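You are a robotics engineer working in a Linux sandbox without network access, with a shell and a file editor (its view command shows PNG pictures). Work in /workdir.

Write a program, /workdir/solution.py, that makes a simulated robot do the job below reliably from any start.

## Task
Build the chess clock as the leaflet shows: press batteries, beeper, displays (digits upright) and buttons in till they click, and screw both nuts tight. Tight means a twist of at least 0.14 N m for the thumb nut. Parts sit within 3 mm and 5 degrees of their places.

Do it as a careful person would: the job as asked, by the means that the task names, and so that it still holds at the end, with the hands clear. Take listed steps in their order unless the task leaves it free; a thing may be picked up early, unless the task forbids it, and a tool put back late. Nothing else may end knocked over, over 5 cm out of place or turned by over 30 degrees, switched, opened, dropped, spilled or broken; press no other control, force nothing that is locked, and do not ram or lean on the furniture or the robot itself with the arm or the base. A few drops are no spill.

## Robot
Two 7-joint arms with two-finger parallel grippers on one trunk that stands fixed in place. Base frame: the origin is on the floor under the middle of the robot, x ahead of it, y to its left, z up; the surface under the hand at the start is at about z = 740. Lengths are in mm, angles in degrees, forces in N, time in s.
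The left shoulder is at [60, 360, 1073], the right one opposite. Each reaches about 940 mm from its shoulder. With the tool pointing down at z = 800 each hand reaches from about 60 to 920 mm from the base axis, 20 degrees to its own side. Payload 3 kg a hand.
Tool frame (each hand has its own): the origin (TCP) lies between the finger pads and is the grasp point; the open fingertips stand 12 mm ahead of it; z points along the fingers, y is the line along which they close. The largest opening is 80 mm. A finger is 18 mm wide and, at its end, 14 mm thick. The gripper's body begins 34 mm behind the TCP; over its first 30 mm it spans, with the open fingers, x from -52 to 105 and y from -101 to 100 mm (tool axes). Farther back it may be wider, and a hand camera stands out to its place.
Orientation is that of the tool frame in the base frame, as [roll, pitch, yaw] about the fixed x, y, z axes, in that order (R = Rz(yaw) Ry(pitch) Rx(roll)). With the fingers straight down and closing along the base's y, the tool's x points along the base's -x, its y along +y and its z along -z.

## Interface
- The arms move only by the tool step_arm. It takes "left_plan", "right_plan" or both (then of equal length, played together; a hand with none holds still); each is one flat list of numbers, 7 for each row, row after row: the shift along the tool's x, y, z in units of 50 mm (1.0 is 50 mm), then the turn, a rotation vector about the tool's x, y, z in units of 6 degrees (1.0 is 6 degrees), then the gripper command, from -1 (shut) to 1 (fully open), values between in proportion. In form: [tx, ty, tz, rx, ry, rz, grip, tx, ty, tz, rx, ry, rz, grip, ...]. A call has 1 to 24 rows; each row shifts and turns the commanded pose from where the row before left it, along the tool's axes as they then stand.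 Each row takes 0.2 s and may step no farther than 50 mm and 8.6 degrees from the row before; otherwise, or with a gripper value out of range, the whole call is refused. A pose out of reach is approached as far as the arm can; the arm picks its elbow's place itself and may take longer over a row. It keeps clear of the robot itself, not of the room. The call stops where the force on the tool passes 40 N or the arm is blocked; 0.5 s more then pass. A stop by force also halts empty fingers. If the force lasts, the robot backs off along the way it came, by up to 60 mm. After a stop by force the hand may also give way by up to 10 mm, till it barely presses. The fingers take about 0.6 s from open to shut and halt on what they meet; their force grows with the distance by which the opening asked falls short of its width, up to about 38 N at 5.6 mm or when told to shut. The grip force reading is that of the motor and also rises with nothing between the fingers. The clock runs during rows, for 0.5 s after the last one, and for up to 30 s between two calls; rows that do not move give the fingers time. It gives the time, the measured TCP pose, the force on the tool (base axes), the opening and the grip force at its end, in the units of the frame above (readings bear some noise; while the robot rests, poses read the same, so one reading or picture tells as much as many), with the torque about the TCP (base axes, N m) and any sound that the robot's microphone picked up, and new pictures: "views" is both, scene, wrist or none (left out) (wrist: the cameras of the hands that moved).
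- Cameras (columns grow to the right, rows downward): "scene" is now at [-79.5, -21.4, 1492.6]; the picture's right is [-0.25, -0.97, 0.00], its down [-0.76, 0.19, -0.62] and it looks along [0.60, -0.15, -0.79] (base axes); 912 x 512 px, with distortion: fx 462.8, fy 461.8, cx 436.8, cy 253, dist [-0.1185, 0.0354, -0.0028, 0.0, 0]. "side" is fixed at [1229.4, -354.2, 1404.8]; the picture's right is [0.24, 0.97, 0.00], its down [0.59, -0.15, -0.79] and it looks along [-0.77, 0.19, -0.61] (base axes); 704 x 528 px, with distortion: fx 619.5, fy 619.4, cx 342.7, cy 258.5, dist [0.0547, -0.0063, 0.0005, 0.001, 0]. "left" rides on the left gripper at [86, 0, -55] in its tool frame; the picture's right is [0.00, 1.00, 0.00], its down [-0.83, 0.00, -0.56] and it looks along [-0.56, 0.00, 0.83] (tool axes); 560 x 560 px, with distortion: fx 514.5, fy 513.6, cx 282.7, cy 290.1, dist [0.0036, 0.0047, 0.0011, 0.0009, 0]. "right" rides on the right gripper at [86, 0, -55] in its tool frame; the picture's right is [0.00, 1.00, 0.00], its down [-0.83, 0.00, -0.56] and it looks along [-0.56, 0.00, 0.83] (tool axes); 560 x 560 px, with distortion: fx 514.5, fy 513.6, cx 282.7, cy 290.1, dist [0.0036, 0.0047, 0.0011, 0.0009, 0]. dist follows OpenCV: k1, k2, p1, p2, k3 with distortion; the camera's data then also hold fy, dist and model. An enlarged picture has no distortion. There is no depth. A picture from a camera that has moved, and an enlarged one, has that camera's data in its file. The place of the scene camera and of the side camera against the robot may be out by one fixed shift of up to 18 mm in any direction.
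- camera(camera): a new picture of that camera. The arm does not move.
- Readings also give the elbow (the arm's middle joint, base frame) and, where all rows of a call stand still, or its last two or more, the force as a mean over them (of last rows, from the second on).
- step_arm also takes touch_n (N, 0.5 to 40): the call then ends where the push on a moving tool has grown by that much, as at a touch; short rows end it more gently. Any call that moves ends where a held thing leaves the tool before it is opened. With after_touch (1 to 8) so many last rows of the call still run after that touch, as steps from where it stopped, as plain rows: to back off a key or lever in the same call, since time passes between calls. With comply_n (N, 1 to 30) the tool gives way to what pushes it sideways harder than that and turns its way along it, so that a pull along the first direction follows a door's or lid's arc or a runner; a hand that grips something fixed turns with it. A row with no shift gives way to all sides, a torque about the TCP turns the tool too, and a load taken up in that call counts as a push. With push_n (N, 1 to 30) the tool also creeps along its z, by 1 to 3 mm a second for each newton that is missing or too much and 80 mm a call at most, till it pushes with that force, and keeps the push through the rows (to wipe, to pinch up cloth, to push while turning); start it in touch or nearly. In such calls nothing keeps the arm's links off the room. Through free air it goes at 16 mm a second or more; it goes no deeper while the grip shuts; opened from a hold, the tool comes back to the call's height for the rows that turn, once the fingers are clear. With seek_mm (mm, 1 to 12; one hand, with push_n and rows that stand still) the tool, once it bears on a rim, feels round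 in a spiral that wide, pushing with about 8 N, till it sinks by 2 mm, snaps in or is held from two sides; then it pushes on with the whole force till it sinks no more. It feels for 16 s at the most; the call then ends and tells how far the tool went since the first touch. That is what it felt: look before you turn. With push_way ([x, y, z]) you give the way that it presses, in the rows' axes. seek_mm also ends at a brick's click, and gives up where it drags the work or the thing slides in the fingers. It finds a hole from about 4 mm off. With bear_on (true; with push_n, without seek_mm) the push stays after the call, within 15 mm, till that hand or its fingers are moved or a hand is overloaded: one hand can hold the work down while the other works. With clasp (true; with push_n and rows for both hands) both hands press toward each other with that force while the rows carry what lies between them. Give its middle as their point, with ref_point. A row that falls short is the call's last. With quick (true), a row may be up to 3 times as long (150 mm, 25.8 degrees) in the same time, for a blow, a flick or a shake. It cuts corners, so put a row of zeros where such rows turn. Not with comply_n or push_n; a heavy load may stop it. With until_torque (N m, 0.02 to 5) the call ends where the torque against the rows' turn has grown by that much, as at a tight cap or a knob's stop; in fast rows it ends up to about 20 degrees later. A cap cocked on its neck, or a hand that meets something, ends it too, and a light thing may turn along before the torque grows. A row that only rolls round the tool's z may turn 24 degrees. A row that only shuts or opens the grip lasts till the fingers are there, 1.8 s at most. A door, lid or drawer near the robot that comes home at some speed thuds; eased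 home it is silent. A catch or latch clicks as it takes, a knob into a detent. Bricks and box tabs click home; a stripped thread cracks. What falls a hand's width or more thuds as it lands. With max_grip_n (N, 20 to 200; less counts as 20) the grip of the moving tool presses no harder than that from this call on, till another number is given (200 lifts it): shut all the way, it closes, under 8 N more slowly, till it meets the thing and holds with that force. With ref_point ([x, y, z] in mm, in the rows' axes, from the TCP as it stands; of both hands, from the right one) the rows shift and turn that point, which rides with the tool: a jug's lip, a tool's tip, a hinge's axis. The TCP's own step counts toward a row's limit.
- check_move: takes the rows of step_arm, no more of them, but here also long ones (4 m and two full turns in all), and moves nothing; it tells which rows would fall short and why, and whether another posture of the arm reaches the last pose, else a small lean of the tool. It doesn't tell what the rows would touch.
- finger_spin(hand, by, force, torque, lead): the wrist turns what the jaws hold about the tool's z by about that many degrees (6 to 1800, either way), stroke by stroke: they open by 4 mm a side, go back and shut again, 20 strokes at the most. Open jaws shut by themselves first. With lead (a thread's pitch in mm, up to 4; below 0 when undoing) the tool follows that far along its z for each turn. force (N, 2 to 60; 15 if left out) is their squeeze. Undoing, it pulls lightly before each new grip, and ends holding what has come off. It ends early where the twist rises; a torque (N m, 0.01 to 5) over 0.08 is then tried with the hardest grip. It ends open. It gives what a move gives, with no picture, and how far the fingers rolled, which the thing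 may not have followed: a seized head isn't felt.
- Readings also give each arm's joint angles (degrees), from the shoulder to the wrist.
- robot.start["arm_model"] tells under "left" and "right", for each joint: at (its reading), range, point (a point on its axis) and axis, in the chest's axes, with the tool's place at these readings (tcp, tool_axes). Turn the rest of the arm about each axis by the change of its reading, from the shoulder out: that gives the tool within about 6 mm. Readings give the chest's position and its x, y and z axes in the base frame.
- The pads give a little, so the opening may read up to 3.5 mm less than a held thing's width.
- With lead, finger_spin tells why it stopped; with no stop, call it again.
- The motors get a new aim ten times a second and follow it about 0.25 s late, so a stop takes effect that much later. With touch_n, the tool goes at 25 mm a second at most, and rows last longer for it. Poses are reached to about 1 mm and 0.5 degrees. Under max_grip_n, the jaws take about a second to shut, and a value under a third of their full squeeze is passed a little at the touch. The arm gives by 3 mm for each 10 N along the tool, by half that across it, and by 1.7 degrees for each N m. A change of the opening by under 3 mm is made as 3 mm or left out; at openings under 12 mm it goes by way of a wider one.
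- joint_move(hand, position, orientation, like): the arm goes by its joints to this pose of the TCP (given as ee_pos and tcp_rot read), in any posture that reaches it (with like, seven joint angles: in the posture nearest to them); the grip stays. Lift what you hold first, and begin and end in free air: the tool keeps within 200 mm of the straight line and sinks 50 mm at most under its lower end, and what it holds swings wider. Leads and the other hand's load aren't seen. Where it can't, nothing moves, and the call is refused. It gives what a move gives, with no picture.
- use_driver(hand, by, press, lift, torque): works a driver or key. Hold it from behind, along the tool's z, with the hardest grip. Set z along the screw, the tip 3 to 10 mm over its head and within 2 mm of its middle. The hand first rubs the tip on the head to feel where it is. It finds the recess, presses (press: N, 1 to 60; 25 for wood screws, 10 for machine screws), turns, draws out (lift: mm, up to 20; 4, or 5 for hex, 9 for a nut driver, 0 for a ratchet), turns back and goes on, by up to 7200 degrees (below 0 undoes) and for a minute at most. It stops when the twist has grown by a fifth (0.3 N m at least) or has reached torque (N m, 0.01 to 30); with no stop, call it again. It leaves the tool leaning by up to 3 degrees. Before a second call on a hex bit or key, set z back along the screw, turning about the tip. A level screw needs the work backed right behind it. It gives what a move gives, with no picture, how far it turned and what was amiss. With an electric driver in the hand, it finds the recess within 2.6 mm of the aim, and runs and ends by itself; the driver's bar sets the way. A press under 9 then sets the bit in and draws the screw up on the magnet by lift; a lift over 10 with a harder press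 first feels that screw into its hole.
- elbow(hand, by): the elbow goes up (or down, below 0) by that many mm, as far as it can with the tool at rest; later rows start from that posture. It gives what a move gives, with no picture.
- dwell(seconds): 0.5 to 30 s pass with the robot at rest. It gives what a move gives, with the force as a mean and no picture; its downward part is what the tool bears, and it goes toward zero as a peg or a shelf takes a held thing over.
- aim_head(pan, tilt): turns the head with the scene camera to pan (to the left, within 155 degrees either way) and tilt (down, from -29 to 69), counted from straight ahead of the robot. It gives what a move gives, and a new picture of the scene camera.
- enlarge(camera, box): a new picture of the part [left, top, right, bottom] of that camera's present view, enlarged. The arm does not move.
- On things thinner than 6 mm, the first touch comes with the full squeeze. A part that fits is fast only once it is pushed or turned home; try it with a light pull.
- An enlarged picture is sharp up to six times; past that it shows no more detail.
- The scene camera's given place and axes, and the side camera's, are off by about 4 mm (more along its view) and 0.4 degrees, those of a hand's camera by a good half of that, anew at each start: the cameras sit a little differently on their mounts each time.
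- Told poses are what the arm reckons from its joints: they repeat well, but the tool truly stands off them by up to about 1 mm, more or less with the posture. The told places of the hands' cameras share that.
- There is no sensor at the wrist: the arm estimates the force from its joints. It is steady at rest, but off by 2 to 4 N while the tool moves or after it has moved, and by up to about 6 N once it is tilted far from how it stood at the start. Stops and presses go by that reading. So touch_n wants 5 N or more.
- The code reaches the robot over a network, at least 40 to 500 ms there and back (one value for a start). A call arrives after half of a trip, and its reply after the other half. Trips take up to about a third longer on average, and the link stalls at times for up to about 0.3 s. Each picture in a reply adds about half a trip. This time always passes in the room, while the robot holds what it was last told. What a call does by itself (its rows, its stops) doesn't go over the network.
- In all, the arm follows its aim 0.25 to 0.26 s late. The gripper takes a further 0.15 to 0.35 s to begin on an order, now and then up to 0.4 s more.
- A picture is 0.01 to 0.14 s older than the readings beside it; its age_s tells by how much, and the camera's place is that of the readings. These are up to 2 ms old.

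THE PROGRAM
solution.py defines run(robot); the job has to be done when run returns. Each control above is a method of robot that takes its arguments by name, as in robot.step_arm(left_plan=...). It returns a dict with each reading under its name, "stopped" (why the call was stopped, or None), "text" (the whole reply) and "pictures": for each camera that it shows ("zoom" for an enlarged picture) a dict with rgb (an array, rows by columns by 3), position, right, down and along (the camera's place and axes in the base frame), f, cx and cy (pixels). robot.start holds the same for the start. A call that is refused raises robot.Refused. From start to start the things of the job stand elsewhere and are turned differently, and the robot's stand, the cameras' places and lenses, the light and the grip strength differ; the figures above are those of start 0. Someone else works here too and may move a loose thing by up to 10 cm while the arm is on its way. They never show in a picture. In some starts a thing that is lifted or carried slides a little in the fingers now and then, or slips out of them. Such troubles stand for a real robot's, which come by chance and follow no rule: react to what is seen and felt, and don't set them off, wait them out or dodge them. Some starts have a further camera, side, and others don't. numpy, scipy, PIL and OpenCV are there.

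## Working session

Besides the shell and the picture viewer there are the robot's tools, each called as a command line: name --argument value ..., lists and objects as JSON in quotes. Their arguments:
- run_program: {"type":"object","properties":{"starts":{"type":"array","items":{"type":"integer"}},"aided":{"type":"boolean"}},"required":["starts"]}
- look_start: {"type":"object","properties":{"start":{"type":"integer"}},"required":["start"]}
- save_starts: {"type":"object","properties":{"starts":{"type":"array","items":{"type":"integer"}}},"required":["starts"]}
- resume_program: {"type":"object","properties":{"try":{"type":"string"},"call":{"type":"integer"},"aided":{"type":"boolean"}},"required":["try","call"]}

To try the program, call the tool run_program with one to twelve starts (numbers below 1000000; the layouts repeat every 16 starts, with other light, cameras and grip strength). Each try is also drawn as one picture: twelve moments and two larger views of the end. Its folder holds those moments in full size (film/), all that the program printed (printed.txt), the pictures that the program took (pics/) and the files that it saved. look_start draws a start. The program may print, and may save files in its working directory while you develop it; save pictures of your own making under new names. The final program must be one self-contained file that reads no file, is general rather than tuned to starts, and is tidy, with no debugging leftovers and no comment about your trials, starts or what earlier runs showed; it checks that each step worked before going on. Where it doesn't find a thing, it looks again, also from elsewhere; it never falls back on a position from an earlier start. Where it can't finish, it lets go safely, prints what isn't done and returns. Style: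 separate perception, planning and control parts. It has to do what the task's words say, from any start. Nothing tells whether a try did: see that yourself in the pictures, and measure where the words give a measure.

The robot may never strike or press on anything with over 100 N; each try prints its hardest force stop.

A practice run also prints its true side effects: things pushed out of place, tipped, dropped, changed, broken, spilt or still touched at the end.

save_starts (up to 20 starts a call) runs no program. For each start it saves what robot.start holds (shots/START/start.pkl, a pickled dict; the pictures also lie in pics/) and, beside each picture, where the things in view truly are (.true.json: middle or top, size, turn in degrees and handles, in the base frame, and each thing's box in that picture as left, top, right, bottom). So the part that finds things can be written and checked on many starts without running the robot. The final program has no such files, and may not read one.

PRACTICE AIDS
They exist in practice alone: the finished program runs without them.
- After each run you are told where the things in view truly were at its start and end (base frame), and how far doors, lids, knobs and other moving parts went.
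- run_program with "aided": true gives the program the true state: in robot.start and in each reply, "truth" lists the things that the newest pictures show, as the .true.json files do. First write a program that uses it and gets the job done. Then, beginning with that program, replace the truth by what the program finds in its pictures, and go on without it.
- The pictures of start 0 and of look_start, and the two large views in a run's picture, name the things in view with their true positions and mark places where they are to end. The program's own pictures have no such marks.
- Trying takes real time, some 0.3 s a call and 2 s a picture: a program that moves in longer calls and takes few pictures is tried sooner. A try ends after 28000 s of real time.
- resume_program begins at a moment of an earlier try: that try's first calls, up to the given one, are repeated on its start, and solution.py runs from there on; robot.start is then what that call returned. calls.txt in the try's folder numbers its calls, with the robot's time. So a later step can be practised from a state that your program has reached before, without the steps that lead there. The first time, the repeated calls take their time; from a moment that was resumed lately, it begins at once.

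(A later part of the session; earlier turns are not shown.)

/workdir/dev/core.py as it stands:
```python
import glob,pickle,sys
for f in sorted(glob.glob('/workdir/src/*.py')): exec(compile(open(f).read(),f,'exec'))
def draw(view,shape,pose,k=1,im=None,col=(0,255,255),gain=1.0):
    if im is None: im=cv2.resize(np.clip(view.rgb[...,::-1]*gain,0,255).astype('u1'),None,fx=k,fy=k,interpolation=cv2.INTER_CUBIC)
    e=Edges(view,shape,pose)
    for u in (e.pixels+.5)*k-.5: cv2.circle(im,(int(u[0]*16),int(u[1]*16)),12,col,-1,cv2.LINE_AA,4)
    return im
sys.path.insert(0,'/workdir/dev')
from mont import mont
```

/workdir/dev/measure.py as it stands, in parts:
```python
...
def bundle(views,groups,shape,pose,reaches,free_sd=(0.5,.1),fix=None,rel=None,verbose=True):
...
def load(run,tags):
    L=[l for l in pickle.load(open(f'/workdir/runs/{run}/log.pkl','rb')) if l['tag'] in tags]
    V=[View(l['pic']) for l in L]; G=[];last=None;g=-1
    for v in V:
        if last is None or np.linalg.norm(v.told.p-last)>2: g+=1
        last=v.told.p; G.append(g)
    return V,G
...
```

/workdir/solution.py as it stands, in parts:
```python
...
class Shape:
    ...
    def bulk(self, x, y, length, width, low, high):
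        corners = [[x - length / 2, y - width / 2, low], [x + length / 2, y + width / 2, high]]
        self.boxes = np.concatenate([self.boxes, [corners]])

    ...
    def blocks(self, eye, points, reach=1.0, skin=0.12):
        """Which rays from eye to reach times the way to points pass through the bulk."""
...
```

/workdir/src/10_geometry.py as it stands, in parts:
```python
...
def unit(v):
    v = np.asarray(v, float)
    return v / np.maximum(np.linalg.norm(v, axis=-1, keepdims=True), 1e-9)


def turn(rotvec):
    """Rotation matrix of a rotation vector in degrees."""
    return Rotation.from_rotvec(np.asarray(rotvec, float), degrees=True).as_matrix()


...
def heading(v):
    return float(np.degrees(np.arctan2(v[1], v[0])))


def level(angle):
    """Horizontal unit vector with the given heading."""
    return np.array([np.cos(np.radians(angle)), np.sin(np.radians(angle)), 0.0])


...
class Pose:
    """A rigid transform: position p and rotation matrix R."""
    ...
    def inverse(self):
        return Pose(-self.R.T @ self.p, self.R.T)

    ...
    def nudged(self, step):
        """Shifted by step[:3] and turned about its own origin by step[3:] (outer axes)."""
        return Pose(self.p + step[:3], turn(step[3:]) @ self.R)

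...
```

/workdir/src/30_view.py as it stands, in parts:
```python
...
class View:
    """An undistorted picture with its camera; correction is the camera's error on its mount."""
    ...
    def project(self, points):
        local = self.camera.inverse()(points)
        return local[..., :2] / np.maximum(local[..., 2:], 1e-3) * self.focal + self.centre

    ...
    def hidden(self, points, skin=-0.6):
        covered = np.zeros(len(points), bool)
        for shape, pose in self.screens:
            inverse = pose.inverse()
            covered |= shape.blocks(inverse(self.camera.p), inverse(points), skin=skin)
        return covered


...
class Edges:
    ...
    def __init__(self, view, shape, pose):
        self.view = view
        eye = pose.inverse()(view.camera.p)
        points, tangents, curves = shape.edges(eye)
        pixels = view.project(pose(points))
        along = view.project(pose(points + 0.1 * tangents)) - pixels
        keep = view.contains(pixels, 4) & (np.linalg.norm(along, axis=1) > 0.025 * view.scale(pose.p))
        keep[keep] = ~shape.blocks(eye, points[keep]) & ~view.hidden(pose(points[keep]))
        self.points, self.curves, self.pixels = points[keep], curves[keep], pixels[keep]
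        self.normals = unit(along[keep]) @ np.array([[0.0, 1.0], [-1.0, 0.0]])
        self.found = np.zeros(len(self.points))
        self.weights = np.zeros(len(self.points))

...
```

View /workdir/tmp/b.png

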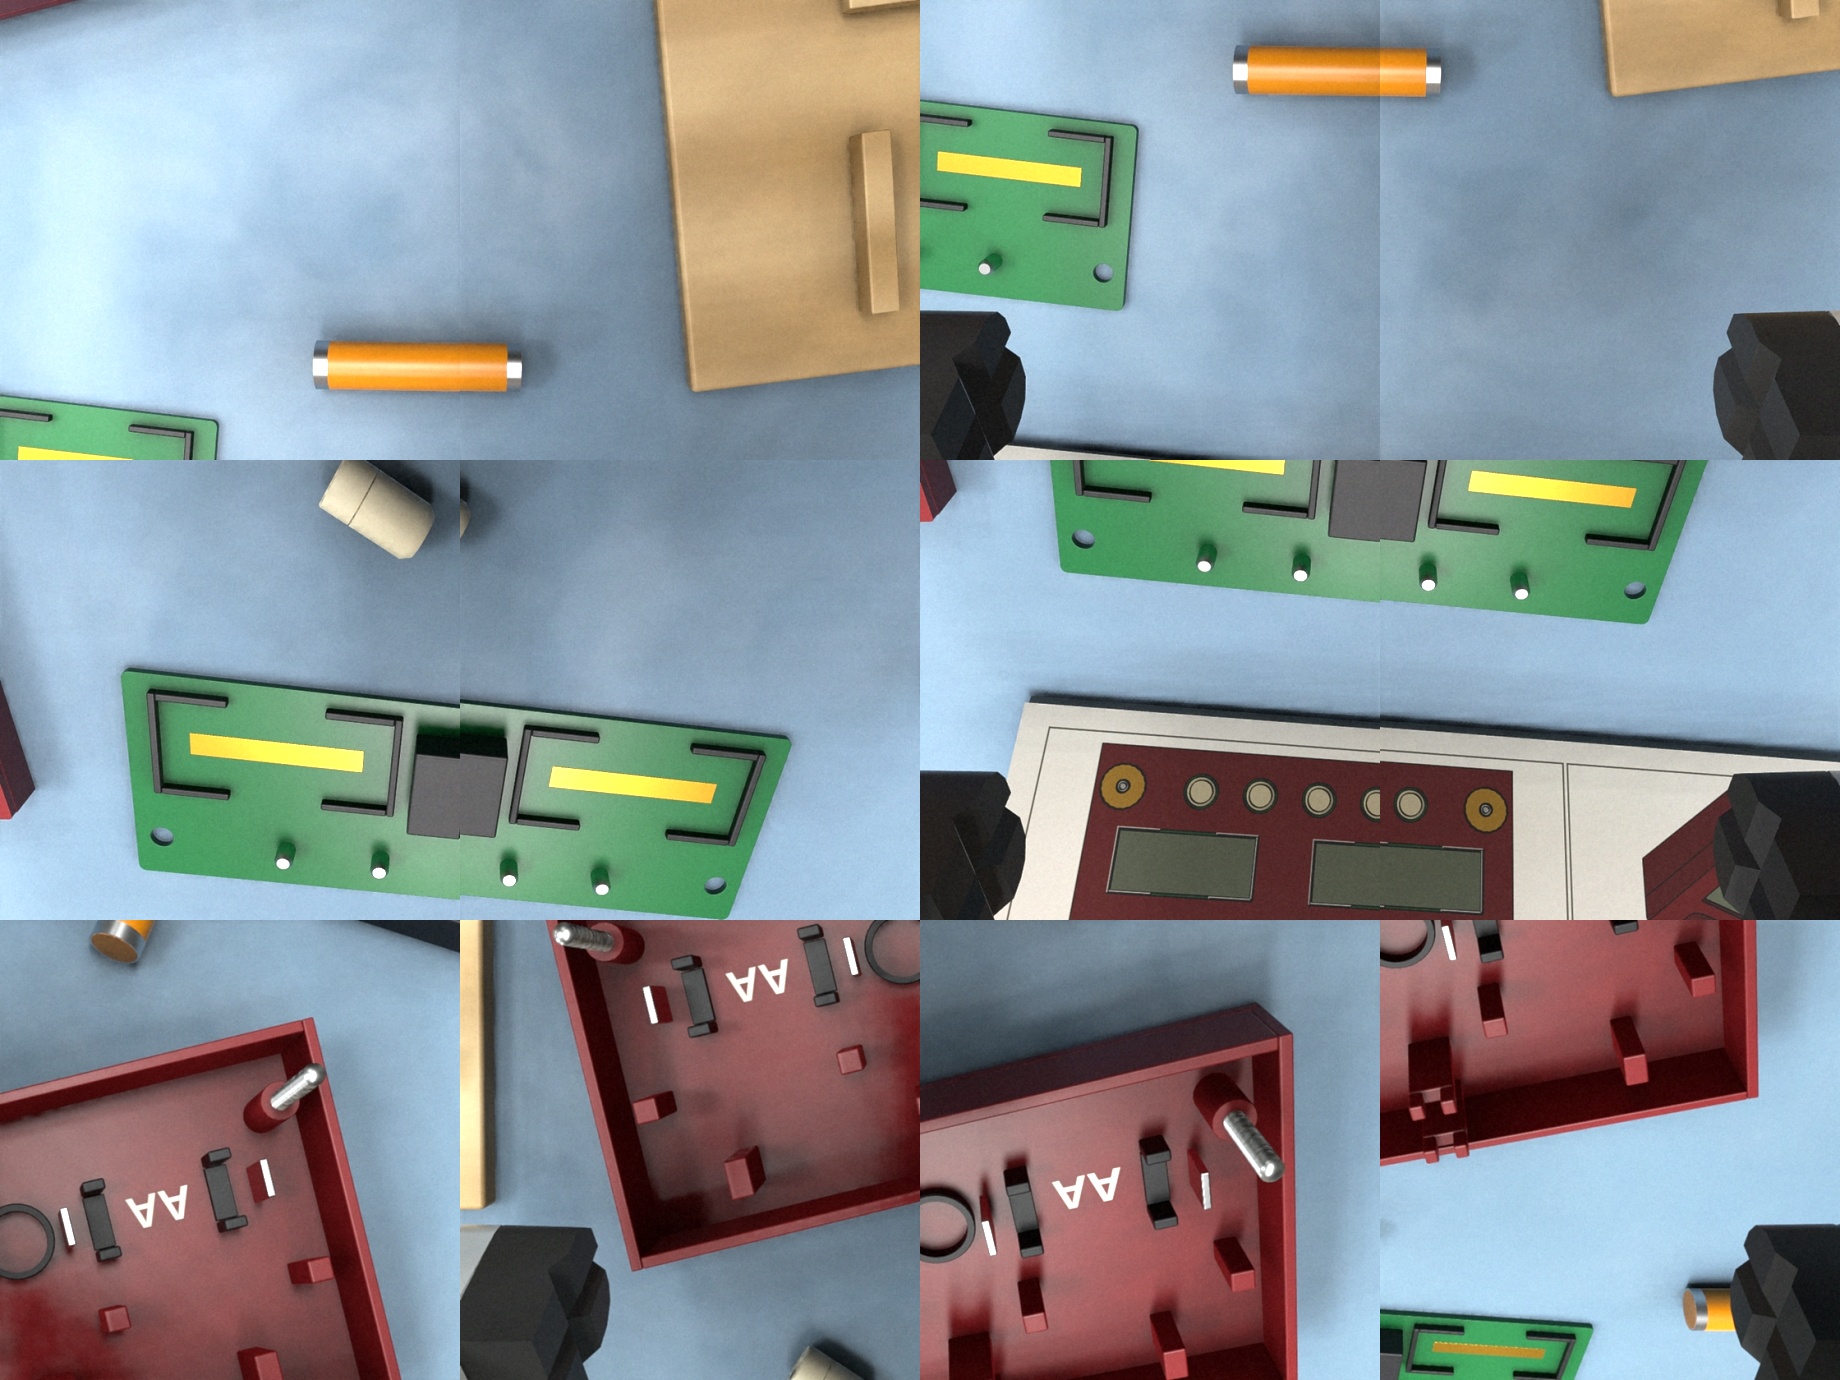

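View /workdir/tmp/a.png

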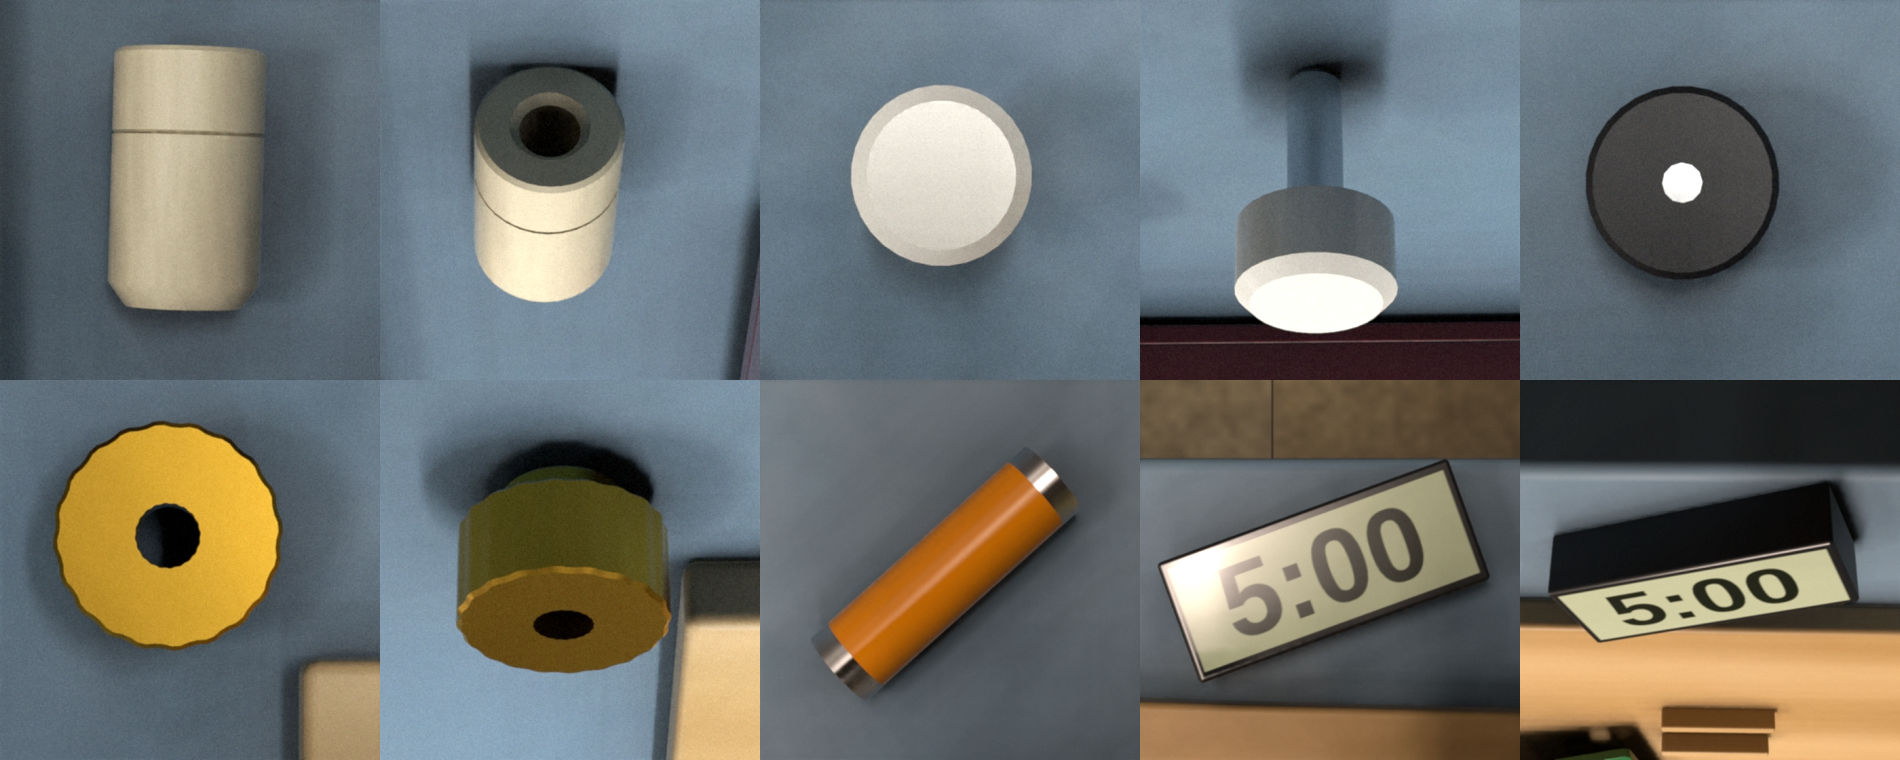

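```bash
cd /workdir && cat > src/20_shape.py <<'EOF'
# ======================================================================================
# Shapes: the edges, the bulk and the colours of every part, each in its own frame
# ======================================================================================


class Shape:
    """Sampled edges to match against pictures, and coloured boxes and upright rods as bulk."""

    def __init__(self, colour, spacing):
        self.colour, self.spacing = colour, spacing
        self.points, self.tangents = np.zeros((0, 3)), np.zeros((0, 3))
        self.curve_of = np.zeros(0, int)
        self.flanks = []                    # x, y, (radius, z), (radius, z)
        self.boxes = np.zeros((0, 2, 3))    # lowest and highest corner
        self.rods = np.zeros((0, 5))        # x, y, radius, lowest z, highest z
        self.box_colours, self.rod_colours = [], []

    def _curve(self, points, tangents):
        number = self.curve_of.max(initial=-1) + 1
        self.points = np.vstack([self.points, points])
        self.tangents = np.vstack([self.tangents, tangents])
        self.curve_of = np.r_[self.curve_of, np.full(len(points), number)]

    def _shares(self, length):
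        count = max(2, int(round(length / self.spacing)))
        return (np.arange(count) + 1.0) / (count + 1)

    def line(self, a, b):
        a, b = np.array(a, float), np.array(b, float)
        shares = self._shares(np.linalg.norm(b - a))
        self._curve(a + shares[:, None] * (b - a), np.tile(unit(b - a), (len(shares), 1)))

    def rect(self, x, y, length, width, z, corner=0.0):
        dx, dy = length / 2, width / 2
        for side in (-1, 1):
            self.line([x - dx + corner, y + side * dy, z], [x + dx - corner, y + side * dy, z])
            self.line([x + side * dx, y - dy + corner, z], [x + side * dx, y + dy - corner, z])

    def ring(self, x, y, radius, z):
        count = max(12, int(2 * np.pi * radius / self.spacing))
        angles = np.arange(count) * 2 * np.pi / count
        cos, sin, zero = np.cos(angles), np.sin(angles), np.zeros(count)
        self._curve(np.c_[x + radius * cos, y + radius * sin, zero + z], np.c_[-sin, cos, zero])

    def uprights(self, x, y, length, width, low, high):
        for sx, sy in itertools.product((-0.5, 0.5), repeat=2):
            self.line([x + sx * length, y + sy * width, low], [x + sx * length, y + sy * width, high])

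    def box(self, x, y, length, width, low, high, colour=None):
        corners = [[x - length / 2, y - width / 2, low], [x + length / 2, y + width / 2, high]]
        self.boxes = np.concatenate([self.boxes, [corners]])
        self.box_colours.append(colour or self.colour)

    def rod(self, x, y, radius, low, high, colour=None):
        self.rods = np.vstack([self.rods, [x, y, radius, low, high]])
        self.rod_colours.append(colour or self.colour)

    def block(self, x, y, length, width, low, high, colour=None):
        """A box with its top and upright edges."""
        self.box(x, y, length, width, low, high, colour)
        self.rect(x, y, length, width, high)
        self.uprights(x, y, length, width, low, high)

    def patch(self, x, y, length, width, z, colour):
        """A rectangle of another colour on a top face."""
        self.box(x, y, length, width, z - 0.05, z + 0.05, colour)
        self.rect(x, y, length, width, z)

    def spot(self, x, y, radius, z, colour):
        """A circle of another colour, or the mouth of a hole, on a top or bottom face."""
        self.rod(x, y, radius, z - 0.05, z + 0.05, colour)
        self.ring(x, y, radius, z)

    def lathe(self, x, y, profile, rims, colour=None):
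        """A solid of revolution from (radius, z) corners, z rising; rims are those that show."""
        for index in rims:
            self.ring(x, y, *profile[index])
        for (r0, z0), (r1, z1) in zip(profile, profile[1:]):
            if z1 > z0:
                self.rod(x, y, min(r0, r1), z0, z1, colour)
            if z1 - z0 > 1.5:
                self.flanks.append((x, y, (r0, z0), (r1, z1)))

    @property
    def bounds(self):
        """The lowest and highest corner of a box round the whole shape."""
        x, y, radius, low, high = self.rods.T
        corners = np.vstack([*self.boxes, np.c_[x - radius, y - radius, low],
                             np.c_[x + radius, y + radius, high]])
        return corners.min(0), corners.max(0)

    @property
    def corners(self):
        return np.array(list(itertools.product(*zip(*self.bounds))))

    def edges(self, eye):
        """Points, tangents and curve numbers of all edges, with the flanks' outlines from eye."""
        points, tangents, curves = [self.points], [self.tangents], [self.curve_of]
        number = self.curve_of.max(initial=-1)
        for x, y, (r0, z0), (r1, z1) in self.flanks:
            sight = eye - [x, y, z0]
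            slope = (r1 - r0) / (z1 - z0)
            cosine = (r0 + slope * sight[2]) / max(np.hypot(sight[0], sight[1]), 1e-6)
            shares = self._shares(z1 - z0)[:, None]
            for side in (-1, 1):
                number += 1
                if abs(cosine) < 0.9:
                    out = level(heading(sight) + side * np.degrees(np.arccos(cosine)))
                    a, b = [x, y, z0] + r0 * out, [x, y, z1] + r1 * out
                    points.append(a + shares * (b - a))
                    tangents.append(np.tile(unit(b - a), (len(shares), 1)))
                    curves.append(np.full(len(shares), number))
        return np.vstack(points), np.vstack(tangents), np.concatenate(curves)

    def entries(self, eye, rays, skin=0.0):
        """For each ray and each solid, less its skin, how far along the ray it begins."""
        rays = np.where(np.abs(rays) < 1e-9, 1e-9, rays)
        low, high = self.boxes[:, 0] + skin - eye, self.boxes[:, 1] - skin - eye
        enter, leave = 0.0, np.where((low < high).all(1), np.inf, -np.inf)
        for axis in range(3):
            near, far = low[:, axis] / rays[:, axis, None], high[:, axis] / rays[:, axis, None]
            enter, leave = np.maximum(enter, np.minimum(near, far)), np.minimum(leave, np.maximum(near, far))
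        boxes = np.where(enter < leave, enter, np.inf)
        start = eye[:2] - self.rods[:, :2]
        a = (rays[:, :2] ** 2).sum(1)[:, None]
        b = rays[:, :2] @ start.T
        square = b * b - a * ((start ** 2).sum(1) - (self.rods[:, 2] - skin) ** 2)
        root = np.sqrt(np.maximum(square, 0))
        low, high = self.rods[:, 3] + skin - eye[2], self.rods[:, 4] - skin - eye[2]
        near, far = low / rays[:, 2:], high / rays[:, 2:]
        enter = np.maximum(np.maximum((-b - root) / a, np.minimum(near, far)), 0)
        leave = np.minimum((-b + root) / a, np.maximum(near, far))
        return np.hstack([boxes, np.where((enter < leave) & (low < high), enter, np.inf)])

    def hides(self, eye, points, skin=0.12):
        """Which points lie behind the bulk as seen from eye."""
        return (self.entries(eye, points - eye, skin) < 1).any(1)

    def colours_along(self, eye, rays):
        """The name of the colour that each ray meets; an empty one where it passes by."""
        entries = self.entries(eye, rays)
        names = np.array(self.box_colours + self.rod_colours)
        return np.where(np.isfinite(entries).any(1), names[entries.argmin(1)], "")

    def distance(self, points):
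        """How far each point is from the bulk; below zero inside it."""
        middle, half = self.boxes.mean(1), (self.boxes[:, 1] - self.boxes[:, 0]) / 2
        beyond = np.abs(points[:, None] - middle) - half
        boxes = np.linalg.norm(np.maximum(beyond, 0), axis=2) + np.minimum(beyond.max(2), 0)
        radial = np.linalg.norm(points[:, None, :2] - self.rods[:, :2], axis=2) - self.rods[:, 2]
        axial = np.maximum(self.rods[:, 3] - points[:, 2:], points[:, 2:] - self.rods[:, 4])
        rods = np.hypot(np.maximum(radial, 0), np.maximum(axial, 0)) + np.minimum(np.maximum(radial, axial), 0)
        return np.hstack([boxes, rods]).min(1)


EOF
cat > src/25_parts.py <<'EOF'
def case_shape():
    """Origin under the middle; x to the clock's right, y to its back."""
    shape = Shape("red", 2.5)
    shape.box(0, 0, 170, 100, 0, 4)
    shape.rect(0, 0, 170, 100, 24)
    shape.rect(0, 0, 164.2, 94.2, 24)
    shape.uprights(0, 0, 170, 100, 2, 24)
    shape.ring(0, -14, 9.8, 7.2)
    shape.ring(0, -14, 8.3, 7.2)
    for side in (-1, 1):
        shape.box(0, side * 48.5, 170, 3, 0, 24)
        shape.box(side * 83.5, 0, 3, 100, 0, 24)
        shape.lathe(side * 73, -32, [(5, 4), (5, 21)], [1])
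        shape.lathe(side * 73, -32, [(2.5, 21), (2.5, 46.5), (1.2, 49)], [], "any")
        shape.block(side * 54, 34, 5.8, 9.6, 4, 22)
        shape.box(0, 34 + side * 8.1, 11.8, 4.3, 4, 25.8)
        for x in (20, 73):
            shape.block(side * x, 12, 5.7, 5.7, 4, 21)
        for x in (13.7, 66.3):
            shape.block(side * x, -14, 1.6, 10, 4, 18, "any")
        for x in (23, 57):
            shape.box(side * x, -14, 5.7, 20, 4, 5, "black")
            for y in (-23.2, -4.8):
                shape.block(side * x, y, 5.7, 2.8, 4, 13.6, "black")
        for y in (25.9, 42.1):
            shape.block(side * 4.2, y, 3.4, 4.3, 25.8, 32)
    return shape


def cover_shape():
    shape = Shape("red", 2.5)
    shape.block(0, 0, 170, 100, 0, 14)
    shape.box(0, 34, 128, 24, 14, 27)
    shape.box(0, 34, 140, 12, 14, 27)
    for z in (14, 27):
        shape.rect(0, 34, 140, 23.8, z, 7)
    for side, colour in ((-1, "white"), (1, "black")):
        shape.patch(side * 42, -2, 60.4, 26.4, 14, "other")
        shape.patch(side * 30, 34, 14, 14, 27, colour)
        shape.spot(side * 50, 34, 4.6, 27, "other")
        for x, radius in ((13, 7.45), (39, 7.45), (73, 3)):
            shape.spot(side * x, -32, radius, 14, "other")
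    return shape


def board_shape():
    shape = Shape("green", 2.0)
    shape.box(0, 0, 160, 60, 0, 2)
    shape.rect(0, 0, 160, 60, 2, 3)
    shape.block(0, 12, 16, 24, 2, 14, "black")
    for side in (-1, 1):
        shape.spot(side * 73, -18, 3, 2, "other")
        shape.patch(side * 42, 12, 44, 6, 2, "brass")
        for x in (13, 39):
            shape.lathe(side * x, -18, [(2.3, 2), (2.3, 8), (1.6, 9)], [2], "any")
        for end in (-1, 1):
            shape.block(side * 42 + end * 30.3, 12, 2, 28.6, 2, 5, "black")
            for y in (-1.3, 25.3):
                shape.block(side * 42 + end * 20.3, y, 18, 2, 2, 5, "black")
    return shape


def display_shape():
    """The black boxes on the face are strokes of the digits, which tell which way is up."""
    shape = Shape("glass", 1.5)
    shape.block(0, 0, 58, 24, 0, 14, "black")
    shape.patch(0, 0, 55, 21, 14, "glass")
    shape.box(0, 0, 40, 15, 14, 14.1, "any")
    return shape


def battery_shape():
    shape = Shape("orange", 1.2)
    shape.lathe(0, 0, [(7.25, -21.5), (7.25, 21.5)], [0, 1])
    shape.lathe(0, 0, [(7.2, -25), (7.2, -21.5)], [0], "any")
    shape.lathe(0, 0, [(7.2, 21.5), (7.2, 25)], [1], "any")
    return shape


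def beeper_shape():
    shape = Shape("black", 1.0)
    shape.lathe(0, 0, [(8, 0), (8, 14.3), (7.4, 15)], [0, 1, 2])
    shape.spot(0, 0, 1.6, 15, "any")
    return shape


def button_shape():
    """The hole is at the lower end."""
    shape = Shape("cream", 0.8)
    shape.lathe(0, 0, [(6.1, 0), (6.5, 0.4), (6.5, 20), (5.3, 22)], [0, 2, 3])
    shape.spot(0, 0, 3.3, 0, "any")
    return shape


def nut_shape():
    shape = Shape("brass", 1.0)
    shape.lathe(0, 0, [(7, 0), (7, 4), (9.8, 4), (9.8, 14)], [0, 2, 3])
    for z in (0, 14):
        shape.spot(0, 0, 2.8, z, "any")
    return shape


def plunger_shape(colour):
    shape = Shape(colour, 1.0)
    shape.lathe(0, 0, [(4, 0), (4, 25)], [], "any")
    shape.lathe(0, 0, [(11, 25), (11, 35), (9, 37)], [0, 1, 2])
    return shape


def rocker_shape():
    """Origin in the middle of the axle, which runs along y."""
    shape = Shape("white", 2.0)
    shape.block(0, 0, 120, 10, -5, 5)
    shape.rect(0, 0, 120, 10, -5)
    shape.box(0, 0, 3, 20, -1.5, 1.5, "any")
    return shape


EOF
python3 - <<'EOF'
import re
s=open('/workdir/src/30_view.py').read()
s=s.replace('covered |= shape.blocks(inverse(self.camera.p), inverse(points), skin=skin)','covered |= shape.hides(inverse(self.camera.p), inverse(points), skin)')
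s=s.replace('~shape.blocks(eye, points[keep])','~shape.hides(eye, points[keep])')
open('/workdir/src/30_view.py','w').write(s)
EOF
cat > dev/data.py <<'EOF'
exec(open('/workdir/dev/measure.py').read())
import os
RUNS=['010_start%d'%i for i in (16,18,19,23,24,25,26,27,28,29,30)]
SH={'clock case':case_shape(),'clock cover':cover_shape(),'circuit board':board_shape(),'clock display':display_shape(),'battery':battery_shape(),'beeper':beeper_shape(),'push button':button_shape(),'thumb nut':nut_shape(),'white plunger':plunger_shape('white'),'black plunger':plunger_shape('black'),'rocker bar':rocker_shape()}
def log(run): return pickle.load(open(f'/workdir/runs/{run}/log.pkl','rb'))
def hand_of(l):
    r=l['read']; p=np.array(l['pic']['position'])
    return 'left' if np.linalg.norm(p-r['left_ee_pos'])<np.linalg.norm(p-r['right_ee_pos']) else 'right'
def truth_pose(t):
    sh=SH[t['name']]; lo,hi=sh.bounds; mid=(lo+hi)/2; R=turn([0,0,t['yaw']])
    if t['name']=='battery': R=R@turn([0,90,0])
    elif t['tilt']>60: R=R@turn([0,90,0])
    return Pose(np.array(t['centre'])-R@mid,R)
EOF
cat > tmp/t1.py <<'EOF'
exec(open('/workdir/dev/data.py').read())
CAL={}
for run in RUNS:
    L=log(run)
    for h in('left','right'):
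        C=[l for l in L if l['tag']=='calib' and hand_of(l)==h]
        if not C: continue
        V=[View(l['pic']) for l in C]; P0=truth_pose(C[0]['thing']); P0.p[2]=740
        P,x=bundle(V,list(range(len(V))),SH['clock case'],P0,[5,3,2,1.2,.8,.6],free_sd=(.2,.04),fix=[100,100,100,.1,.1,100],verbose=False)
        print(run,h,len(V),(P.p-P0.p).round(2),round(P.yaw-P0.yaw,2),x[6:12].round(2),x[12:].reshape(-1,6).std(0).round(2))
        CAL[run,h]=(x[6:12],P.p,P.R,len(V))
pickle.dump(CAL,open('tmp/cal.pkl','wb'))
EOF
time python3 tmp/t1.py
```

```text
010_start16 left 4 [0.29 0.08 1.85] -0.36 [-1.22  1.16  0.61 -0.01 -0.15  0.51] [0.27 0.26 0.1  0.03 0.03 0.03]
010_start16 right 7 [-0.22  0.34  1.89] -0.13 [ 1.27 -0.88 -0.33 -0.32 -0.08 -0.08] [0.06 0.07 0.09 0.01 0.01 0.01]
010_start18 left 1 [ 0.56  0.85 -0.54] -0.1 [-0.    0.   -0.   -0.52  0.02  0.01] [0. 0. 0. 0. 0. 0.]
010_start18 right 4 [-0.09 -0.33  0.76] -0.26 [ 1.09  2.38  1.69  0.75  0.24 -0.1 ] [0.16 0.16 0.06 0.03 0.02 0.01]
010_start19 left 4 [-0.67  0.53  3.24] 0.13 [-1.24 -0.19 -0.04  0.04 -0.08  0.21] [0.04 0.07 0.29 0.03 0.03 0.01]
010_start19 right 4 [-0.01 -0.19  3.65] -0.05 [-2.22 -2.   -1.28 -0.54  0.09  0.44] [0.14 0.13 0.38 0.01 0.03 0.01]
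010_start23 left 4 [-0.43  0.3  -2.7 ] 0.21 [ 0.59 -0.55 -0.54  0.72 -0.02 -0.34] [0.11 0.22 0.28 0.02 0.03 0.03]
010_start23 right 4 [ 0.07 -0.24  0.31] -0.19 [-0.56 -0.09  0.06  0.06  0.03 -0.03] [0.12 0.09 0.14 0.01 0.01 0.01]
010_start24 left 4 [0.42 0.2  4.58] -0.05 [ 0.93 -0.78 -0.71 -0.35  0.02  0.01] [0.06 0.04 0.1  0.01 0.01 0.01]
010_start24 right 1 [ 3.36 -0.33 -1.4 ] -0.16 [ 0.   -0.   -0.   -0.24 -0.17 -0.12] [0. 0. 0. 0. 0. 0.]
010_start25 left 6 [0.5  1.38 2.28] 0.09 [-0.12 -0.04  0.92 -0.1  -0.    0.28] [0.09 0.06 0.15 0.01 0.01 0.01]
010_start25 right 7 [0.05 1.09 1.86] -0.06 [-1.36  1.17  1.66 -0.25 -0.01  0.03] [0.14 0.09 0.28 0.02 0.02 0.02]
010_start26 left 6 [ 0.5  -0.49  2.75] 0.45 [-0.8   0.39 -0.5  -0.14 -0.08 -0.34] [0.48 0.15 0.25 0.03 0.07 0.01]
010_start26 right 7 [-0.27  0.63  2.02] -0.03 [ 1.11 -1.3  -2.31 -0.18  0.04  0.11] [0.05 0.11 0.09 0.02 0.01 0.01]
010_start27 left 7 [-0.61 -0.03 -1.1 ] -1.03 [ 0.15 -1.18  1.37  0.13 -0.06  0.51] [0.3  0.1  0.18 0.02 0.04 0.01]
010_start27 right 8 [-0.71 -0.28  0.11] -0.64 [ 1.15  0.5  -0.79 -0.08  0.03  0.15] [0.23 0.56 0.18 0.09 0.03 0.01]
010_start28 left 7 [0.79 0.78 1.24] -0.79 [ 2.73 -0.1   4.1  -0.21 -0.2   0.29] [0.16 0.17 0.16 0.03 0.02 0.02]
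010_start28 right 6 [0.61 0.9  3.28] -0.51 [ 0.08  0.81 -0.11 -0.24 -0.09  0.13] [0.15 0.07 0.37 0.02 0.04 0.02]
010_start29 left 7 [-0.03 -0.99  1.01] -0.03 [ 0.45  0.05 -1.43 -0.18  0.15 -0.14] [0.35 0.29 0.15 0.05 0.05 0.02]
010_start29 right 6 [-0.51  0.05  1.9 ] -0.24 [-1.17  0.07 -3.9   0.09 -0.05  0.  ] [0.07 0.07 0.1  0.01 0.01 0.01]
010_start30 left 7 [-1.02 -0.11  0.6 ] 0.28 [ 0.14 -2.86  2.05 -0.37  0.29  0.33] [0.12 0.22 0.17 0.03 0.03 0.01]
010_start30 right 6 [ 0.65 -0.23  2.49] 0.47 [-1.61 -1.06 -2.47 -0.22  0.08  0.13] [0.16 0.19 0.12 0.04 0.01 0.02]
real	0m6.728s
user	0m11.102s
sys	0m0.604s
```

```bash
cd /workdir && cat > tmp/t2.py <<'EOF'
exec(open('/workdir/dev/data.py').read())
def feat(rgb):
    l=np.log(rgb.astype('f4')+6); return np.stack([l[...,0]-l[...,1],l[...,2]-l[...,1],l.mean(-1)],-1)
for run in RUNS:
    L=log(run); out=[]
    for cam in('scene','left','right'):
        S=[l for l in L if (l['tag']=='tile')==(cam=='scene') and l['tag']!='head' and (cam=='scene' or hand_of(l)==cam)]
        M=[]
        for l in S:
            F=feat(cv2.blur(l['pic']['rgb'],(3,3))[::4,::4]).reshape(-1,3); k=(F[:,1]-F[:,0]>.12)&(F[:,0]<0)&(F[:,1]>-.05)
            if k.mean()>.15: M.append(np.median(F[k],0))
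        M=np.array(M); out.append(f"{np.median(M,0).round(2)} {M.std(0).round(2)}")
    print(run[-2:],' | '.join(out))
EOF
python3 tmp/t2.py
```

```text
16 [-0.14  0.09  4.71] [0.01 0.01 0.07] | [-0.09  0.05  4.31] [0.   0.   0.19] | [-0.14  0.06  4.69] [0.01 0.   0.11]
18 [-0.11  0.03  4.81] [0.01 0.   0.08] | [-0.11  0.06  4.49] [0.   0.   0.11] | [-0.21  0.09  4.55] [0.01 0.01 0.13]
19 [-0.12  0.08  4.77] [0.01 0.01 0.07] | [-0.12  0.06  4.42] [0.01 0.01 0.11] | [-0.1   0.05  4.55] [0.01 0.01 0.12]
23 [-0.14  0.1   4.74] [0.01 0.   0.07] | [-0.19  0.11  4.55] [0.01 0.   0.15] | [-0.2   0.12  4.6 ] [0.01 0.   0.18]
24 [-0.15  0.07  4.77] [0.   0.   0.07] | [-0.1   0.05  4.53] [0.01 0.01 0.14] | [-0.09  0.04  4.63] [0.  0.  0.1]
25 [-0.25  0.13  4.8 ] [0.01 0.01 0.07] | nan nan | [-0.22  0.11  4.62] [0.01 0.01 0.08]
26 [-0.12  0.04  4.47] [0.01 0.   0.18] | [-0.1   0.05  4.53] [0.01 0.   0.07] | [-0.1   0.03  4.48] [0.   0.   0.06]
27 [-0.16  0.1   4.85] [0.01 0.01 0.06] | [-0.09  0.05  4.78] [0. 0. 0.] | [-0.11  0.06  4.68] [0.01 0.01 0.13]
28 [-0.14  0.04  4.69] [0.   0.   0.06] | [-0.15  0.05  4.63] [0.01 0.   0.22] | [-0.13  0.04  4.59] [0.   0.   0.11]
29 [-0.1   0.07  4.6 ] [0.01 0.   0.18] | [-0.11  0.08  4.56] [0.01 0.01 0.08] | [-0.11  0.09  4.47] [0.01 0.01 0.11]
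30 [-0.13  0.08  4.73] [0.01 0.   0.07] | [-0.11  0.07  4.58] [0.   0.   0.17] | [-0.11  0.08  4.57] [0.01 0.   0.16]
numpy/_core/fromnumeric.py:3860: RuntimeWarning: Mean of empty slice.
  return _methods._mean(a, axis=axis, dtype=dtype,
numpy/_core/_methods.py:144: RuntimeWarning: invalid value encountered in scalar divide
  ret = ret.dtype.type(ret / rcount)
numpy/_core/_methods.py:222: RuntimeWarning: Degrees of freedom <= 0 for slice
  ret = _var(a, axis=axis, dtype=dtype, out=out, ddof=ddof,
numpy/_core/_methods.py:180: RuntimeWarning: invalid value encountered in divide
  arrmean = um.true_divide(arrmean, div, out=arrmean,
numpy/_core/_methods.py:214: RuntimeWarning: invalid value encountered in scalar divide
  ret = ret.dtype.type(ret / rcount)
```

```bash
cd /workdir && cat >> dev/data.py <<'EOF'
def feat(rgb):
    l=np.log(rgb.astype('f4')+6); return np.stack([l[...,0]-l[...,1],l[...,2]-l[...,1],l.mean(-1)],-1)
def paint(v,sh,P,step=2):
    u,w=np.meshgrid(np.arange(0,v.size[0],step),np.arange(0,v.size[1],step)); px=np.stack([u,w],-1).reshape(-1,2); inv=P.inverse()
    c=v.project(P(sh.corners)); k=((px>=c.min(0))&(px<=c.max(0))).all(1); out=np.full(len(px),'',dtype='U8')
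    if k.any(): out[k]=sh.colours_along(inv(v.camera.p),v.rays(px[k])@P.R)
    return out.reshape(u.shape)
EOF
cat > tmp/t3.py <<'EOF'
exec(open('/workdir/dev/data.py').read())
CAL=pickle.load(open('tmp/cal.pkl','rb'))
for run in RUNS:
    L=log(run)
    for h in('left','right'):
        if (run,h) not in CAL: continue
        D={}
        for l in L:
            if l['tag'] not in('calib','top','hover') or hand_of(l)!=h: continue
            v=View(l['pic'],Pose().nudged(CAL[run,h][0])); t=l['thing']; sh=SH[t['name']]; names=paint(v,sh,truth_pose(t),3); F=feat(cv2.blur(v.rgb,(3,3))[::3,::3])
            m=cv2.erode((names==sh.colour).astype('u1'),np.ones((5,5),'u1'))>0
            if m.sum()>20: D.setdefault(sh.colour,[]).append(np.median(F[m],0))
            k=(F[...,1]-F[...,0]>.05)&(F[...,0]<0)&(F[...,1]>-.05)
            if k.mean()>.15: D.setdefault('table',[]).append(np.median(F[k],0))
            k=(F[...,0]>.08)&(F[...,0]<.45)&(F[...,1]<-.2)&(F[...,1]>-.7)&(F[...,2]>4.3)&(names=='')
            if k.mean()>.2: D.setdefault('wood',[]).append(np.median(F[k],0))
        print(run[-2:],h[0],' '.join(f"{k[:2]}({np.median(D[k],0)[0]:.2f},{np.median(D[k],0)[1]:.2f},{np.median(D[k],0)[2]:.1f})" if k in D else ' '*18 for k in('table','wood','red','cream','orange','black','white','glass')))
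EOF
python3 tmp/t3.py
```

```text
16 l ta(-0.08,0.04,4.3) wo(0.23,-0.34,4.6) re(0.67,-0.07,3.8)                                                                             gl(0.02,-0.24,4.6)
16 r ta(-0.14,0.06,4.7) wo(0.17,-0.32,4.9) re(0.58,-0.04,4.2) cr(0.07,-0.21,5.1) or(0.47,-1.21,4.4) bl(0.02,-0.05,3.9) wh(0.03,-0.10,5.1)                   
18 l ta(-0.11,0.06,4.5)                    re(0.62,-0.04,4.1)                    or(0.48,-1.14,4.2)                                                         
18 r ta(-0.21,0.09,4.5) wo(0.11,-0.29,4.7) re(0.57,0.00,4.0) cr(0.00,-0.18,4.8)                                       wh(-0.03,-0.06,5.1) gl(-0.10,-0.19,4.7)
19 l ta(-0.12,0.06,4.4) wo(0.18,-0.31,4.8) re(0.59,-0.04,4.0) cr(0.09,-0.21,4.6) or(0.49,-1.21,4.1)                                       gl(-0.02,-0.21,4.6)
19 r ta(-0.10,0.04,4.4) wo(0.21,-0.33,4.7) re(0.61,-0.04,4.0)                                       bl(0.06,-0.06,3.6) wh(0.08,-0.12,4.9)                   
23 l ta(-0.19,0.11,4.5) wo(0.14,-0.30,4.6) re(0.54,0.01,4.1) cr(0.01,-0.15,4.9) or(0.42,-1.12,4.3)                                       gl(-0.09,-0.15,4.7)
23 r ta(-0.20,0.12,4.6) wo(0.11,-0.27,4.8) re(0.60,0.03,4.0) cr(0.01,-0.15,5.0)                    bl(-0.05,0.03,3.7) wh(-0.02,-0.03,5.0)                   
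24 l ta(-0.10,0.05,4.5) wo(0.21,-0.33,4.8) re(0.61,-0.05,4.0)                    or(0.50,-1.11,4.2) bl(0.06,-0.07,3.6)                    gl(-0.00,-0.22,4.8)
24 r ta(-0.08,0.03,4.5) wo(0.22,-0.35,4.8) re(0.65,-0.07,4.1) cr(0.12,-0.24,4.8)                                       wh(0.09,-0.14,4.8)                   
25 l                    wo(0.32,-0.39,4.6) re(0.75,-0.12,3.9)                    or(0.62,-1.25,4.0)                                       gl(0.11,-0.29,4.5)
25 r ta(-0.22,0.11,4.6) wo(0.09,-0.28,4.7) re(0.53,0.02,4.0) cr(-0.02,-0.15,4.9)                    bl(-0.08,0.01,4.0) wh(-0.05,-0.04,5.1)                   
26 l ta(-0.09,0.04,4.5) wo(0.24,-0.40,4.5) re(0.85,-0.05,3.7) cr(0.10,-0.20,4.8) or(0.53,-1.48,4.1)                                       gl(0.00,-0.24,4.7)
26 r ta(-0.09,0.02,4.5) wo(0.24,-0.41,4.6) re(1.11,-0.09,3.3) cr(0.13,-0.26,4.9)                    bl(0.09,-0.10,3.6) wh(0.09,-0.14,5.0)                   
27 l ta(-0.06,0.04,4.5) wo(0.25,-0.34,4.7) re(0.63,-0.07,4.0) cr(0.14,-0.22,4.6) or(0.56,-1.25,4.0) bl(0.05,-0.04,3.7)                    gl(0.04,-0.23,4.7)
27 r ta(-0.11,0.06,4.7) wo(0.20,-0.32,4.8) re(0.60,-0.04,4.1) cr(0.10,-0.21,4.9)                                       wh(0.06,-0.09,5.2)                   
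28 l ta(-0.15,0.05,4.6) wo(0.16,-0.31,4.8) re(0.48,-0.06,4.0)                    or(0.45,-1.26,4.2) bl(0.00,-0.04,3.7)                    gl(-0.06,-0.22,4.7)
28 r ta(-0.13,0.04,4.6) wo(0.17,-0.35,4.6) re(0.65,-0.06,3.9) cr(0.07,-0.22,4.7)                    bl(0.03,-0.07,3.3) wh(0.04,-0.12,4.9)                   
29 l ta(-0.11,0.08,4.6) wo(0.22,-0.32,4.6) re(0.87,0.00,3.7) cr(0.08,-0.16,4.8) or(0.52,-1.38,4.1) bl(0.04,-0.01,3.5)                    gl(-0.02,-0.20,4.8)
29 r ta(-0.11,0.09,4.5) wo(0.20,-0.33,4.7) re(1.01,0.00,3.4) cr(0.09,-0.18,5.0)                    bl(0.06,-0.02,3.3) wh(0.06,-0.08,4.9)                   
30 l ta(-0.11,0.07,4.5) wo(0.21,-0.32,4.6) re(0.56,-0.04,3.9)                    or(0.50,-1.09,3.9)                                       gl(-0.01,-0.20,4.6)
30 r ta(-0.11,0.08,4.6) wo(0.20,-0.31,4.8) re(0.74,-0.01,3.9) cr(0.10,-0.19,4.8)                    bl(0.05,-0.03,3.6) wh(0.06,-0.08,5.0)                   
```

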